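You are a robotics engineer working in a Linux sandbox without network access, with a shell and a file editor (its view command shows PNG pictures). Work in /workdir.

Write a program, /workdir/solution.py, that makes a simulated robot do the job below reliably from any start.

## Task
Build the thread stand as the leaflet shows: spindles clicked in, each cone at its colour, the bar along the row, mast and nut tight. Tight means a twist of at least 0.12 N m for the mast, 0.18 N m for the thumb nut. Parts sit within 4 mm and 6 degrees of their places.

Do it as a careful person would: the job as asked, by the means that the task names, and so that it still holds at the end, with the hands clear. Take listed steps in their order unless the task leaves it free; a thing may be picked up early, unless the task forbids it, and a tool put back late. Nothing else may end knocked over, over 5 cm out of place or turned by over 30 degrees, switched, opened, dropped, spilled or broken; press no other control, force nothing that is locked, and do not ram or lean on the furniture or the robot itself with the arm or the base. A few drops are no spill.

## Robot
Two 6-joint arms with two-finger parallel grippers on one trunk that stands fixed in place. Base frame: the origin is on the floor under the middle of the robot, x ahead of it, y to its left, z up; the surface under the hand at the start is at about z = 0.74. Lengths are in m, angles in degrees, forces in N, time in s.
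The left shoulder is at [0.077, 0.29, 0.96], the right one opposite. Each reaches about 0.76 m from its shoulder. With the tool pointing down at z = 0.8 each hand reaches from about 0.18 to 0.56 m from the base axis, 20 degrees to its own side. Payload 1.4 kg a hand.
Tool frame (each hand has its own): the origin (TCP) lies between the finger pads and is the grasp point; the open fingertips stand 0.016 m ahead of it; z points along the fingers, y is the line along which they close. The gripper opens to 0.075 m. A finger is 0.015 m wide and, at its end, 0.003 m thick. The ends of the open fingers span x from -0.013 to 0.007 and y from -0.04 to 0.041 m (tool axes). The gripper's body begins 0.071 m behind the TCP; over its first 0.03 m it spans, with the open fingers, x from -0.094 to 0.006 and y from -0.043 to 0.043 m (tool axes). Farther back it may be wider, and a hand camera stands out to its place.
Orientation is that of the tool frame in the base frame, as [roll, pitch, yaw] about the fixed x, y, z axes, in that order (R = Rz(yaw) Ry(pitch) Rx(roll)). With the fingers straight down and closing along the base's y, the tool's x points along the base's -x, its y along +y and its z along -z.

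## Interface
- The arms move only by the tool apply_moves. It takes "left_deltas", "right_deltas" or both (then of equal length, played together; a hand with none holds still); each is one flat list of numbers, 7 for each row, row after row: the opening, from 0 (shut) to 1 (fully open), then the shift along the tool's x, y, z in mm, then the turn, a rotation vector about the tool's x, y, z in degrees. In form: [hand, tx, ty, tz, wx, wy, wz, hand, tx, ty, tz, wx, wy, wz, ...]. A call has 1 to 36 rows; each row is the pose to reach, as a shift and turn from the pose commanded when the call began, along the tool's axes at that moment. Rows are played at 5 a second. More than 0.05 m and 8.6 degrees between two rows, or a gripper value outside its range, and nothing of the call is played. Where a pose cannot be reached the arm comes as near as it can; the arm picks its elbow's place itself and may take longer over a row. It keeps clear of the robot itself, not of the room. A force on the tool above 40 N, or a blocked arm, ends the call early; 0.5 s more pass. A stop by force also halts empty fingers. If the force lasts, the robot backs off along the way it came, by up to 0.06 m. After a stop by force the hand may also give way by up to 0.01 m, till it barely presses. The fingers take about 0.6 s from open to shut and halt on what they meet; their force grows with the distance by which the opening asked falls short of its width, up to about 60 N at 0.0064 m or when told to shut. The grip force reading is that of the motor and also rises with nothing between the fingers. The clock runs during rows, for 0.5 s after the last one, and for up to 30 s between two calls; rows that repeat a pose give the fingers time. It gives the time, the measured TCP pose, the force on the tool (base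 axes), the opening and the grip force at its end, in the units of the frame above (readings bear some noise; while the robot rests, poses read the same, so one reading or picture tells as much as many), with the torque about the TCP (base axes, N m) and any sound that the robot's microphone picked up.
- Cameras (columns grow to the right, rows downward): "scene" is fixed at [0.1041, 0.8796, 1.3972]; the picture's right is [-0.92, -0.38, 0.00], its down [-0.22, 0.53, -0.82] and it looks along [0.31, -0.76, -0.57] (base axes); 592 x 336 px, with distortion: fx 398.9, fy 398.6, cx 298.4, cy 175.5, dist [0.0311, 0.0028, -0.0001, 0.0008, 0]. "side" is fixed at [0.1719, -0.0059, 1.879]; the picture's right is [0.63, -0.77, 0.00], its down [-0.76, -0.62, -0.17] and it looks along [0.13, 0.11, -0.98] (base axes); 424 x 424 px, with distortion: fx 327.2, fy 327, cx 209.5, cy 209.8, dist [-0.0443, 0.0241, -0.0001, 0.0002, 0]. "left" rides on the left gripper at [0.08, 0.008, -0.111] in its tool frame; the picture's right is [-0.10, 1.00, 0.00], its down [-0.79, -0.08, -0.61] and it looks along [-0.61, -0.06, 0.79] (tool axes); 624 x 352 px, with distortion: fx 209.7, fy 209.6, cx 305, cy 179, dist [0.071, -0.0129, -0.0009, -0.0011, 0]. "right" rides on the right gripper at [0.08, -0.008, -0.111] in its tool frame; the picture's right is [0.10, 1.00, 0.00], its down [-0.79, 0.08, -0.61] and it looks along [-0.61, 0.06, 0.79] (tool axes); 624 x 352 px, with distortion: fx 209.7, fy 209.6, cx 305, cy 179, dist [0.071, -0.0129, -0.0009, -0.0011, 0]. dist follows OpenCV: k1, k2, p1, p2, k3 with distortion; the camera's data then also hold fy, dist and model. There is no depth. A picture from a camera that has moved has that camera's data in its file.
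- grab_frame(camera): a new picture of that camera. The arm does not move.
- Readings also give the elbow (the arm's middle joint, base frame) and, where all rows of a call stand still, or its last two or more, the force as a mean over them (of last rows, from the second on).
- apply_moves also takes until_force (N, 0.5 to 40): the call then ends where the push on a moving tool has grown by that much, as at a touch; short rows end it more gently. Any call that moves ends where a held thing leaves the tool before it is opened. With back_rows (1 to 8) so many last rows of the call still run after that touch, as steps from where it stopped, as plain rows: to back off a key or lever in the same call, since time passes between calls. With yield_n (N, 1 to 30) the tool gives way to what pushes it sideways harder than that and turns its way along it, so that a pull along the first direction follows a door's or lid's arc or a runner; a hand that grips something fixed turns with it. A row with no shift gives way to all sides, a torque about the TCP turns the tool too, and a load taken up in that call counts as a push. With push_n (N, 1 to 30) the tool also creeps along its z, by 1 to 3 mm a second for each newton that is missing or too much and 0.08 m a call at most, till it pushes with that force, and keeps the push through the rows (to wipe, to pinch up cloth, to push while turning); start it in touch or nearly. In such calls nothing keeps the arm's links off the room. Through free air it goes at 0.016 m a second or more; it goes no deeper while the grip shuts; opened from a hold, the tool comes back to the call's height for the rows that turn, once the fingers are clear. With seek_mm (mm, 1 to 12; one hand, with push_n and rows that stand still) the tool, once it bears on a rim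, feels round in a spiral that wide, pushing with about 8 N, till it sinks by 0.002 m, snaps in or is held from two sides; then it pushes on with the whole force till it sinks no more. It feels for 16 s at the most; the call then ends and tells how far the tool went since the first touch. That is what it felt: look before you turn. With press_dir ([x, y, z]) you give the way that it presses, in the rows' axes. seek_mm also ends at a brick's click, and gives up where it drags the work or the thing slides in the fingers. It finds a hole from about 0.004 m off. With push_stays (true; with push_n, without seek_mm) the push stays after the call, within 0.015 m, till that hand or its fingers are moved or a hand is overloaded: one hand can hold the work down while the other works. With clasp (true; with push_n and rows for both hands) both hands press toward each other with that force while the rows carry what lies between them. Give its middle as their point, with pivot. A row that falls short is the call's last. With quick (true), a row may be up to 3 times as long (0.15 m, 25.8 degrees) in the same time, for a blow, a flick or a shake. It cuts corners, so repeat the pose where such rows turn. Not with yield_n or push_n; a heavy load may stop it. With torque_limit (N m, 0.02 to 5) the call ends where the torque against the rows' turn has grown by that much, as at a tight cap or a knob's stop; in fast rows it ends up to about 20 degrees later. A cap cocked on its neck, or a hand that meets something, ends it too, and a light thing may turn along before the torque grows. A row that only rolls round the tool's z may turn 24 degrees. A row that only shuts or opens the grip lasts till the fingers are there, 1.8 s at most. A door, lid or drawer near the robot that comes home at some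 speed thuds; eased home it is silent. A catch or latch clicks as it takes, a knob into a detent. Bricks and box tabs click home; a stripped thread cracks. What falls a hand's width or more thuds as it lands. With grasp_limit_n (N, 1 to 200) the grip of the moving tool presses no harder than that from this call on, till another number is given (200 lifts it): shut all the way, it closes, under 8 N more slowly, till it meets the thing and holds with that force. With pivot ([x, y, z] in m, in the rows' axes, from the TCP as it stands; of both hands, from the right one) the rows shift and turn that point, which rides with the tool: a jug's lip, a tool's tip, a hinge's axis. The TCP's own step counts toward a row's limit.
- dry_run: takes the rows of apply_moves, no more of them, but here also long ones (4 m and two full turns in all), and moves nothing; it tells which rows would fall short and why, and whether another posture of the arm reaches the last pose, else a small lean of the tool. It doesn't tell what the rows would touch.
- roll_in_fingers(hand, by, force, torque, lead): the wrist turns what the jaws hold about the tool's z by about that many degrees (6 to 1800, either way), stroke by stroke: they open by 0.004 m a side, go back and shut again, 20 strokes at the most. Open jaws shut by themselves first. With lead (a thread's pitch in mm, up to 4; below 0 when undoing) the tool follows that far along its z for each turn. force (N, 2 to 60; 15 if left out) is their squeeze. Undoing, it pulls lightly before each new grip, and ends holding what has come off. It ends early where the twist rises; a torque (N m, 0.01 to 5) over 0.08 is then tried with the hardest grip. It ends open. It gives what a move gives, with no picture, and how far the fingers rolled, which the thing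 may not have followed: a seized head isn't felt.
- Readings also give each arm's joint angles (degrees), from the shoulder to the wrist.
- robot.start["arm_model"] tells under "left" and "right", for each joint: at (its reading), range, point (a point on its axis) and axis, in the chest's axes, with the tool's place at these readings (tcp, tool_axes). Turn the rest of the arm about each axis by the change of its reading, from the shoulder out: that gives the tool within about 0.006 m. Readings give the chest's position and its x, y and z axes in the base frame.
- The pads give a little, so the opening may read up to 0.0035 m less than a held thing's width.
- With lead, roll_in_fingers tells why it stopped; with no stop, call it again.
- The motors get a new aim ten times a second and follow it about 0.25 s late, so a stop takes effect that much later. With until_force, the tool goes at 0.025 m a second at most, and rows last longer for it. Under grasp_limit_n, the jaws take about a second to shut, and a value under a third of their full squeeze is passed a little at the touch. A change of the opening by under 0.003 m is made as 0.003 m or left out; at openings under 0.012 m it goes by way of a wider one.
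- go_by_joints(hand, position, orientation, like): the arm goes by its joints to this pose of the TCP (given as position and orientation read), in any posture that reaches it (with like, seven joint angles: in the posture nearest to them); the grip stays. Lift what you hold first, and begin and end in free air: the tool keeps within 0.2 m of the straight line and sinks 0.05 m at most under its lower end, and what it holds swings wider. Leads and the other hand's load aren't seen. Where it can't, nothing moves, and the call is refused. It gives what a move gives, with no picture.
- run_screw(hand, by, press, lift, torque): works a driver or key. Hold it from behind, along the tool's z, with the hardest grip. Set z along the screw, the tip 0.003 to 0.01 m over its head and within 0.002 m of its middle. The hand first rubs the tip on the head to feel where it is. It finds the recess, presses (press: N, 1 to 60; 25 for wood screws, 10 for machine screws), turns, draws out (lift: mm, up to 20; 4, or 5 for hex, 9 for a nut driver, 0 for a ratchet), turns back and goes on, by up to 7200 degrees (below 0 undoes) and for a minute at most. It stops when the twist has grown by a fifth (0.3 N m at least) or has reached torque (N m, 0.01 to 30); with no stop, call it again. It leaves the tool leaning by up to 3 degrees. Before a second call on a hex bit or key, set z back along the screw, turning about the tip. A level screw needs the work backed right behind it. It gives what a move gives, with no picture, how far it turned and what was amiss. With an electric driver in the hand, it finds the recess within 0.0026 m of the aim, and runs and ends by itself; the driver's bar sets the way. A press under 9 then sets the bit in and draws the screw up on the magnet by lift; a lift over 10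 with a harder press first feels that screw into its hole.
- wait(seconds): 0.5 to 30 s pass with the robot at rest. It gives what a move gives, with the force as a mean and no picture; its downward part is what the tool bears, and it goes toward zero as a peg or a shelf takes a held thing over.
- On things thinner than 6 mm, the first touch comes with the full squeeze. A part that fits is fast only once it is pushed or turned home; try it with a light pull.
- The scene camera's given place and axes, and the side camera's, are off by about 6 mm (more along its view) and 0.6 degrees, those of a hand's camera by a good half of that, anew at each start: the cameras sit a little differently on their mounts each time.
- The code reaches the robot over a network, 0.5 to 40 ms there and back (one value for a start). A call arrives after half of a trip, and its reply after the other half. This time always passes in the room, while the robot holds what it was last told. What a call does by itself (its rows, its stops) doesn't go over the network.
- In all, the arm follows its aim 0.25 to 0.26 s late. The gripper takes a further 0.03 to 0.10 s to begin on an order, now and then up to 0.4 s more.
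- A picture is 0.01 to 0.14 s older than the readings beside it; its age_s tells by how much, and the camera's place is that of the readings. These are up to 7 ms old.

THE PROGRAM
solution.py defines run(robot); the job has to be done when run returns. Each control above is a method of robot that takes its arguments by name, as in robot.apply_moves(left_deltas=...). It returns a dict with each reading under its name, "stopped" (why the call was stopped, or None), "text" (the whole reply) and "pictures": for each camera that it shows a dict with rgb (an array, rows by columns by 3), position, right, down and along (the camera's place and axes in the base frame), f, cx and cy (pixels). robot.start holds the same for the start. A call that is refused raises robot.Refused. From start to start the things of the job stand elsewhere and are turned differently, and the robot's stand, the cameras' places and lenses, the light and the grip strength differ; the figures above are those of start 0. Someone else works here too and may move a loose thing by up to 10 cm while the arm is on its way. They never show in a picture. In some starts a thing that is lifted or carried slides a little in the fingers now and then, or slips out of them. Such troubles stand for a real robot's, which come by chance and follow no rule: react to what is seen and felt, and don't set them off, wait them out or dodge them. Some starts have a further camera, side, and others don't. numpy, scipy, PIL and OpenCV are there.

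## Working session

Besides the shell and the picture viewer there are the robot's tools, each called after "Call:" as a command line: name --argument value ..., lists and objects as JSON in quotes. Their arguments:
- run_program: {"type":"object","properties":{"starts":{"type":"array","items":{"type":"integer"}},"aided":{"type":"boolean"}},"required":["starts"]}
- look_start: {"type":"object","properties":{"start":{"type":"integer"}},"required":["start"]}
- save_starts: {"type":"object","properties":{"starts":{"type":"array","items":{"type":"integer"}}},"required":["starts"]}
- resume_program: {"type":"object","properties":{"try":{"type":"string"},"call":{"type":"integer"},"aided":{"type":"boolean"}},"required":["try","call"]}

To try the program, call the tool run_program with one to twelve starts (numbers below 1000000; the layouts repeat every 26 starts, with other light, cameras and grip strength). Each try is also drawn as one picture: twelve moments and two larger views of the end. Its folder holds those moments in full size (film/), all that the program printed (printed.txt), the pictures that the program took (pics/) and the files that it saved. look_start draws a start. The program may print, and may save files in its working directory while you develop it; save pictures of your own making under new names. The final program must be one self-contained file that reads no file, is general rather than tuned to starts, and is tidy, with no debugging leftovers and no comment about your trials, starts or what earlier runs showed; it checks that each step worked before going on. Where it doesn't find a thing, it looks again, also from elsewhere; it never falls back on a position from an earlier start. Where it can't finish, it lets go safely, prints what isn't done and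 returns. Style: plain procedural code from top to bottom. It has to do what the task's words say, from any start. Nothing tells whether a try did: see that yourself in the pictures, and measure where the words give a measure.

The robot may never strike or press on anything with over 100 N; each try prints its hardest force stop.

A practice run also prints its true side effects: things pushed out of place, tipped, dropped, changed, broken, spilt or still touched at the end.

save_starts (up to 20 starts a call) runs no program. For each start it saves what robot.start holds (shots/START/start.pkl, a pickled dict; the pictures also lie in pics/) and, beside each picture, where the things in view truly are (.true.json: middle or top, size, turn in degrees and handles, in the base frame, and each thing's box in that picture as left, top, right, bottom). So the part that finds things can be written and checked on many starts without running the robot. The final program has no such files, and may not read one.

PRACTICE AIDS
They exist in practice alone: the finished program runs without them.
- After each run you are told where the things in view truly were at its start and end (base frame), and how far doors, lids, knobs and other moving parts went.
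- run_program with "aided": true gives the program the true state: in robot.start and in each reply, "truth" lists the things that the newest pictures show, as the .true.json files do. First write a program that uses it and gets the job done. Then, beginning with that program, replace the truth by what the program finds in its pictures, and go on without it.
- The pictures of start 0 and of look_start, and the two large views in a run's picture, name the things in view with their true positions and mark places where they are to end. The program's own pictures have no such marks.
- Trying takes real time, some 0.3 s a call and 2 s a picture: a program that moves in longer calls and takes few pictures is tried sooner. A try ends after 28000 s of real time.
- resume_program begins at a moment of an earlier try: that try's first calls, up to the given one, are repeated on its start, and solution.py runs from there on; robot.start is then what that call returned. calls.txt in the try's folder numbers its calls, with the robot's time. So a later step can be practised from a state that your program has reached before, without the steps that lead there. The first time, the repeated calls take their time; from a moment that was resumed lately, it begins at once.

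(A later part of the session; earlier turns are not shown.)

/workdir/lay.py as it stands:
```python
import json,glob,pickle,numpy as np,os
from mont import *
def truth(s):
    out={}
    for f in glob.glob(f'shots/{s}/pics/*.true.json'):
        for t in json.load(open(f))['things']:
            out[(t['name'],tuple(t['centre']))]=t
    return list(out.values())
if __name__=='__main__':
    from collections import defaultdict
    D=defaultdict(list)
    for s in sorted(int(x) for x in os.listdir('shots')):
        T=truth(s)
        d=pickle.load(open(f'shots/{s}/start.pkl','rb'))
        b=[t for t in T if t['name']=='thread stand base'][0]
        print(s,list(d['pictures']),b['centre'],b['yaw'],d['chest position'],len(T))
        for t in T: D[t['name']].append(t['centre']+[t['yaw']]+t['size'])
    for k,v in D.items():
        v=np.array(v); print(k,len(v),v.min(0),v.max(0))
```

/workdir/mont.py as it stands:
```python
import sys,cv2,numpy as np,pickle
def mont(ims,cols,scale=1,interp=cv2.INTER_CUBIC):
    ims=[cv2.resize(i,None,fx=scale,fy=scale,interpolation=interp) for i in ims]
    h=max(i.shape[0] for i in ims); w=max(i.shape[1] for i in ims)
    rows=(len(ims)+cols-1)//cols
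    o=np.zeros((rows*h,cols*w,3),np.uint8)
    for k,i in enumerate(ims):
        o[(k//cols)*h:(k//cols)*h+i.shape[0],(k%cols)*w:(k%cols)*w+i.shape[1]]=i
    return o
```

```bash
cd /workdir; cat e12.py; cat e9.py | head -80; python -c "
from lay import *
for t in truth(0): print({k:v for k,v in t.items() if k!='box'})
"
```

```text
def sweep(arm,c,y0,y1,pit,F=0,step=6,**kw):
    n=int(np.ceil(abs(y1-y0)/(step*DEG)));t=np.arange(1,n+1)/n
    R=facing(y0+(y1-y0)*t,pit)
    q,ok=solve(arm,c-R@G,R);assert ok.all(),ok
    q=np.array([lean(arm,x,-F*UP) for x in q])
    return glide(arm,q,**kw)
def main(robot):
    L,R=begin(robot,1,wl=0.07,wr=0)
    M=np.array([0.4264,0.0328,TABLE]);pit=40*DEG
    y0=radial(R,M)+50*DEG;y1=y0-100*DEG
    def where(tag):
        p,Rt=tool_pose(R);c=p+Rt@G;print(tag,(c-M)*1000,'yaw %.1f'%np.degrees(np.arctan2(Rt[1,2],Rt[0,2])),R.wrench[2:],R.width,note(world.reply)[38:],end=' ');return c
    z=where('start')[2]-0.0015
    for k in range(24):
        R.opening=0.036;play(R,[R.q+BIAS]*4)
        sweep(R,np.r_[M[:2],z],y1,y0,pit)
        Rp=facing(y0,pit);servo(R,np.r_[M[:2],z]-Rp@G,Rp,tol=0.0015)
        grip(R,0,5)
        if R.width<0.02:break
        sweep(R,np.r_[M[:2],z-0.0003],y0,y1,pit,learn=False);c=where('stroke %d'%k);z-=0.00028
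        f=snap('right','turned');b=tr(f,'bar');print(b)
        if abs(b[0][1]+95)>3 or abs(np.arctan2(*tool_pose(R)[1][1::-1,2])-y1)>2*DEG:break
    snap('left','end')
def main(robot):
    L,R=begin(robot,1,wr=0.02)
    S=onbase(0.14);pit=30*DEG;Rp=facing(40*DEG,pit)
    for tag,P,tip,w,seat in(('dish',np.array([0.452,-0.289,TABLE]),0.006,0.04,0.033),('adapter',np.array([0.537,-0.014,TABLE]),0.022,0.05,0.048)):
        p,Rt=tool_pose(R);line(R,np.r_[p[:2]+[0.02,-0.05],0.93],Rt,step=0.02)
        if tag=='adapter':
            gq(R,ik(R,[0.55,-0.15,0.96],facing(20*DEG,35*DEG)));pit=35*DEG;Rp=facing(40*DEG,pit)
        off=pick(R,P,radial(R,P)+(15*DEG if tag=='adapter' else 0),pit,tip,w,tag)
        p,Rt=tool_pose(R);line(R,np.r_[p[:2],0.92],Rt,step=0.01)
        line(R,S+0.14*UP-Rp@off,Rp,step=0.02);go(R,S+0.12*UP-Rp@off,Rp);snap('right',tag+' over');print(tr(snap('left',tag),tag)[:2],S)
        if not peck(R,off,S,TABLE+0.117,0.008,tag):return
        for z in(0.09,0.07,0.06,seat+0.005,seat-0.003):
            line(R,S+z*UP-Rp@off,Rp);say(R,S+z*UP-Rp@off,Rp,z)
        snap('right',tag+' seated');grip(R,R.width+0.012);line(R,S+0.14*UP-Rp@off,Rp);print(tr(snap('right',tag+' off'),tag),tr(snap('left',tag),'base'))
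{'name': 'thread stand base', 'centre': [0.384, 0.077, 0.755], 'size': [0.36, 0.1, 0.03], 'yaw': -89.0, 'tilt': 0, 'foot_top_z': [0.74, 0.77]}
{'name': 'cone dish', 'centre': [0.319, -0.189, 0.747], 'size': [0.066, 0.066, 0.015], 'yaw': -45.0, 'tilt': 0, 'foot_top_z': [0.74, 0.755]}
{'name': 'cone adapter', 'centre': [0.617, 0.405, 0.761], 'size': [0.036, 0.034, 0.042], 'yaw': -10.0, 'tilt': 0, 'foot_top_z': [0.74, 0.782]}
{'name': 'yellow thread cone', 'centre': [0.514, 0.336, 0.796], 'size': [0.061, 0.061, 0.113], 'yaw': -94.0, 'tilt': 0, 'foot_top_z': [0.74, 0.853]}
{'name': 'cone dish', 'centre': [0.327, -0.311, 0.747], 'size': [0.066, 0.066, 0.015], 'yaw': 8.0, 'tilt': 0, 'foot_top_z': [0.74, 0.755]}
{'name': 'cone adapter', 'centre': [0.575, 0.149, 0.761], 'size': [0.036, 0.034, 0.042], 'yaw': -63.0, 'tilt': 0, 'foot_top_z': [0.74, 0.782]}
{'name': 'orange thread cone', 'centre': [0.363, 0.384, 0.796], 'size': [0.061, 0.061, 0.113], 'yaw': -158.0, 'tilt': 0, 'foot_top_z': [0.74, 0.853]}
{'name': 'cone dish', 'centre': [0.563, -0.374, 0.747], 'size': [0.066, 0.066, 0.015], 'yaw': -29.0, 'tilt': 0, 'foot_top_z': [0.74, 0.755]}
{'name': 'cone adapter', 'centre': [0.506, 0.075, 0.761], 'size': [0.036, 0.034, 0.042], 'yaw': -171.0, 'tilt': 0, 'foot_top_z': [0.74, 0.782]}
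{'name': 'teal thread cone', 'centre': [0.464, 0.522, 0.796], 'size': [0.061, 0.061, 0.113], 'yaw': 143.0, 'tilt': 0, 'foot_top_z': [0.74, 0.853]}
{'name': 'cone dish', 'centre': [0.461, -0.219, 0.747], 'size': [0.066, 0.066, 0.015], 'yaw': 4.0, 'tilt': 0, 'foot_top_z': [0.74, 0.755]}
{'name': 'cone adapter', 'centre': [0.517, 0.245, 0.761], 'size': [0.036, 0.034, 0.042], 'yaw': -70.0, 'tilt': 0, 'foot_top_z': [0.74, 0.782]}
{'name': 'purple thread cone', 'centre': [0.317, 0.474, 0.796], 'size': [0.061, 0.061, 0.113], 'yaw': -9.0, 'tilt': 0, 'foot_top_z': [0.74, 0.853]}
{'name': 'thread guide bar', 'centre': [0.269, 0.115, 0.758], 'size': [0.316, 0.018, 0.008], 'yaw': -87.0, 'tilt': 0, 'foot_top_z': [0.754, 0.762]}
{'name': 'spindle', 'centre': [0.565, -0.007, 0.799], 'size': [0.014, 0.014, 0.099], 'yaw': -80.0, 'tilt': 0, 'foot_top_z': [0.75, 0.849]}
{'name': 'spindle', 'centre': [0.572, -0.051, 0.799], 'size': [0.014, 0.014, 0.099], 'yaw': -80.0, 'tilt': 0, 'foot_top_z': [0.75, 0.849]}
```

View /workdir/start0/pics/000_scene.png

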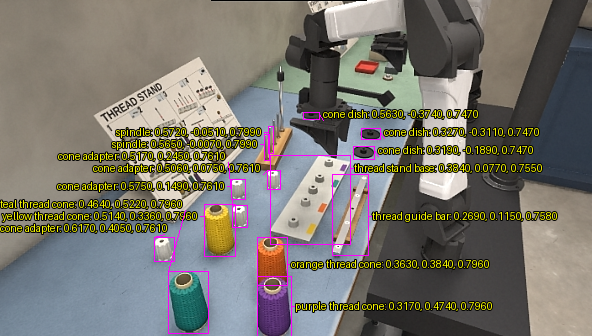

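```bash
cd /workdir; python - <<'E'
import pickle,cv2,numpy as np
from mont import mont
ims=[]
for s in (1,5,17):
    L=pickle.load(open(f'runs/009_start{s}/log.pkl','rb'))
    P=[(t,r) for t,r in L[1:] if t in('left','right')]
    print(len(P))
    for i in (2,len(P)//2+9):
        t,r=P[i];ims.append(r['pictures'][t]['rgb'][::-1,::-1,::-1].copy())
cv2.imwrite('v/a.png',mont(ims,2,1.2))
E
```

```text
60
60
60
```

View /workdir/v/a.png

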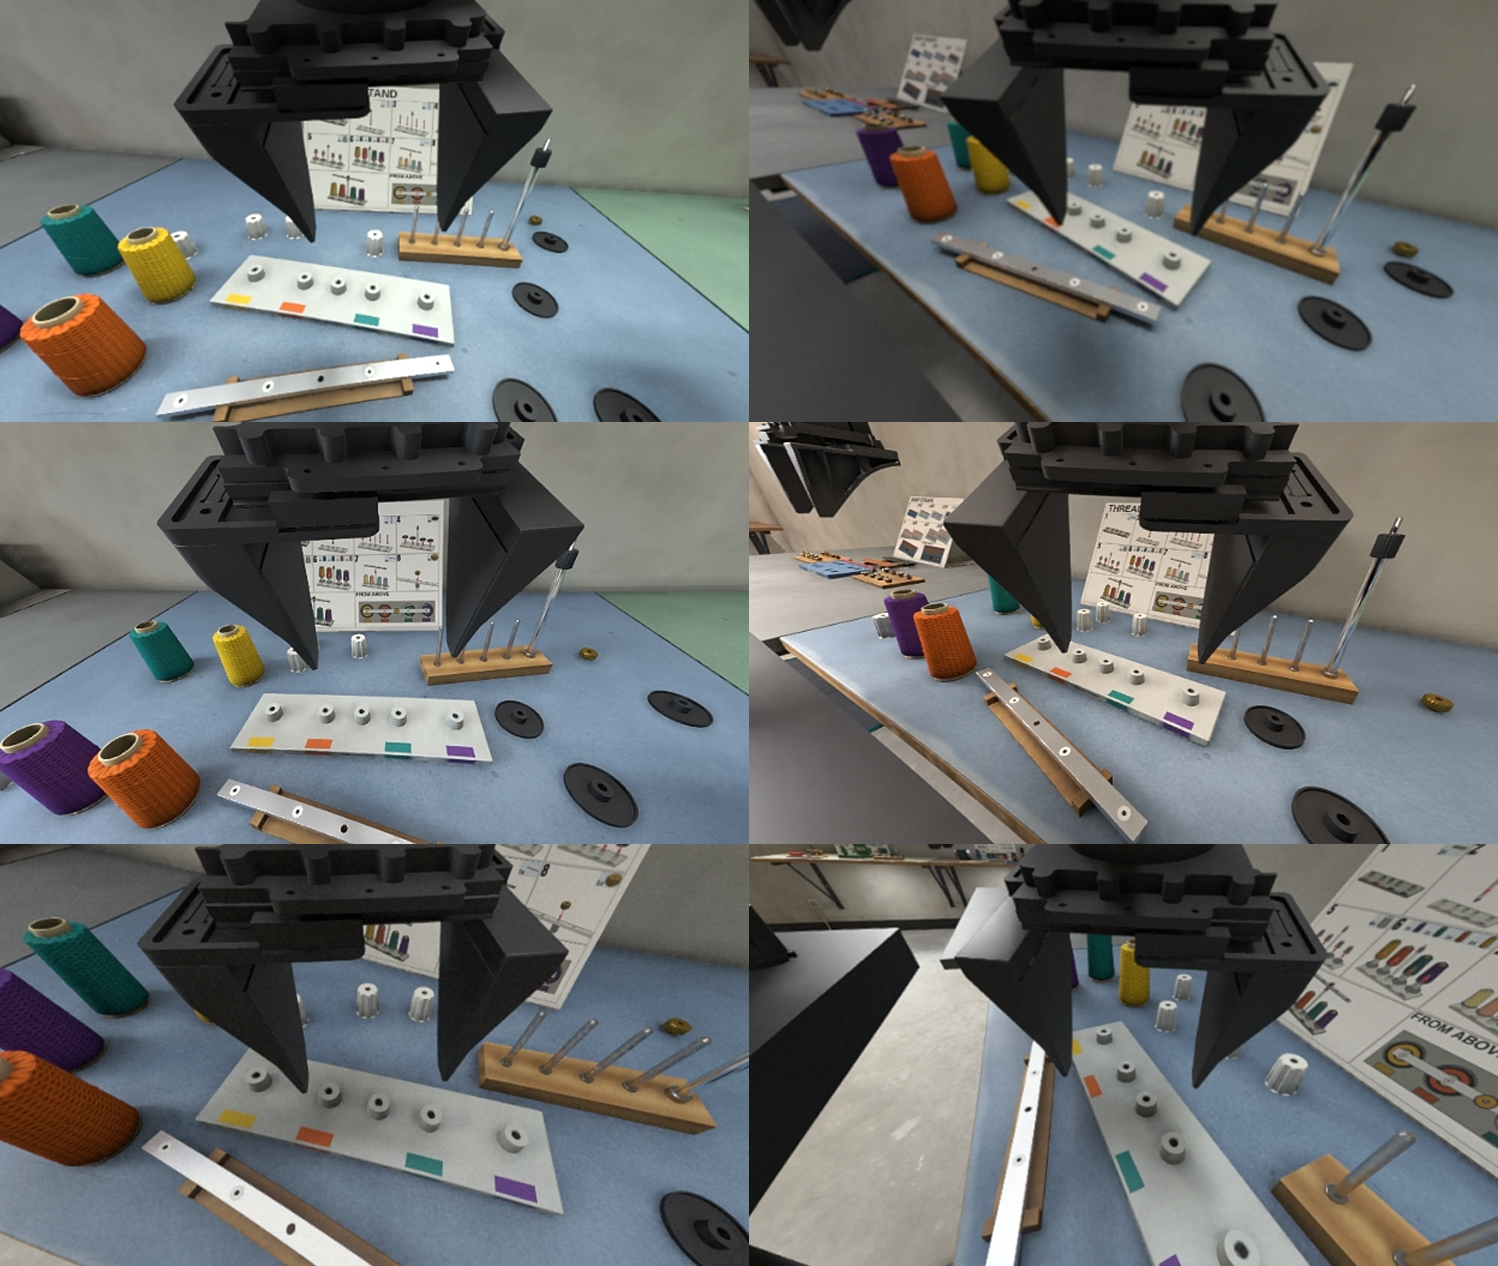

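```bash
cd /workdir; df -h . | tail -1; du -sh runs; ls runs/036_start1 runs/036_start1/pics | head -30; cat runs/*/printed.txt | grep '!!' | cut -c1-330 | sort | uniq | head -12; python - <<'E'
import pickle,json
d=pickle.load(open('shots/1/start.pkl','rb'));print(d['text'][:1500]);print({k:(v if k!='rgb' else v.shape) for k,v in d['pictures']['left'].items()});print(d['arm_model']['right'])
E
```

```text
/dev/vda        252G  2.6G   79G   4% /
923M	runs
runs/036_start1:
calls.txt
film
film.png
log.pkl
pics
printed.txt
solution.py

runs/036_start1/pics:
606_right.json
606_right.png
616_right.json
616_right.png
624_right.json
624_right.png
632_right.json
632_right.png
638_right.json
638_right.png
645_right.json
645_right.png
655_right.json
655_right.png
661_right.json
661_right.png
667_right.json
667_right.png
673_right.json
673_right.png
!! None right hand out of reach, approached as far as the arm can: row 1 (row 1: the arm would meet the other arm; short by 0.007 m and 0.0 degrees)
!! None right hand out of reach, approached as far as the arm can: row 1 (row 1: the arm would meet the other arm; short by 0.015 m and 3.0 degrees)
!! None right hand out of reach, approached as far as the arm can: row 1 (row 1: the arm would meet the other arm; short by 0.026 m and 2.0 degrees)
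!! None right hand out of reach, approached as far as the arm can: row 1 (row 1: the arm would meet the other arm; short by 0.027 m and 2.0 degrees)
!! None right hand out of reach, approached as far as the arm can: row 15 (row 15: the arm would meet the other arm; short by 0.015 m and 3.0 degrees)
!! stopped in row 18 (right hand): the force on the tool changed by as much as was asked; the commanded pose now lies on the row's line, as far along as the tool got right joints allow a turn about the tool's z of: [120.0, -120.0] | stopped in row 18 (right hand): the force on the tool changed by as much as was asked; the comman
!! stopped in row 18 (right hand): the held thing left the tool; the commanded pose is now the measured one stops so far: 1, the hardest at 42 N | stopped in row 18 (right hand): the held thing left the tool; the commanded pose is now the measured one
!! stopped in row 8 (right hand): the force on the tool passed its limit at 42 N (the readings are from after the stop); the commanded pose is now the measured one stops so far: 1, the hardest at 42 N | stopped in row 8 (right hand): the force on the tool passed its limit at 42 N (the readings are from after the stop); the comma
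clock: 0.0
left_position: [0.3454, 0.1883, 0.9591]
left_orientation: [178.3, -0.9, 179.4]
left_wrist_force: [-0.4, -0.9, -0.3]
left_moment: [0.01, 0.02, -0.02]
left_width: 0.075
left_finger_force: 0.1
left_joint angles: [19.4, 18.0, 0.0, 88.6, 74.8, 91.3, 18.8]
left_elbow: [0.1562, 0.266, 1.211]
right_position: [0.2739, -0.4474, 0.9875]
right_orientation: [179.6, -1.1, 179.1]
right_wrist_force: [-0.4, -0.1, 0.0]
right_moment: [-0.01, 0.01, 0.05]
right_width: 0.075
right_finger_force: 0.0
right_joint angles: [-29.7, 6.6, 0.0, 96.2, 78.5, 90.2, -28.8]
right_elbow: [0.1039, -0.325, 1.2221]
chest position: [-0.0, 0.0001, 0.96]
chest axes: [[1.0, 0.0, 0.0], [0.0, 1.0, 0.0], [0.0, 0.0, 1.0]]
{'position': array([0.2672, 0.1929, 1.0717]), 'right': array([0.1096, 0.9936, 0.0258]), 'down': array([ 0.7961, -0.1033,  0.5964]), 'along': array([ 0.5953, -0.0448, -0.8023]), 'f': 209.7, 'cx': 305.0, 'cy': 179.0, 'fy': 209.6, 'dist': array([ 0.071 , -0.0129, -0.0009, -0.0011,  0.    ]), 'model': 'radial', 'age_s': 0.106, 'rgb': (352, 624, 3)}
{'at': [-29.75, 6.56, 0.0, 96.15, 78.5, 90.19, -28.8], 'range': [[-148.0, 173.0], [-88.0, 118.0], [0.0, 0.0], [2.0, 175.0], [-88.0, 88.0], [2.0, 178.0], [-118.0, 118.0]], 'point': [[0.06, -0.3, -0.0409], [0.0774, -0.3099, 0.0], [0.0774, -0.3099, 0.0], [0.1036, -0.3249, 0.2623], [0.3225, -0.45, 0.2669], [0.3554, -0.4688, 0.1921], [0.3204, -0.449, 0.1576]], 'axis': [[0.0, 0.0, 1.0], [0.4962, 0.8682, 0.0], [0.0, 0.0, 0.0], [0.4962, 0.8682, 0.0], [0.4962, 0.8682, 0.0], [-0.868, 0.4961, 0.0211], [-0.0199, 0.0076, -0.9998]], 'slides': [False, False, False, False, False, False, False], 'tcp': [0.2738, -0.4473, 0.0275], 'tool_axes': [[-0.9997, 0.0165, 0.0201], [0.0166, 0.9998, 0.0073], [-0.0199, 0.0076, -0.9998]]}
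```

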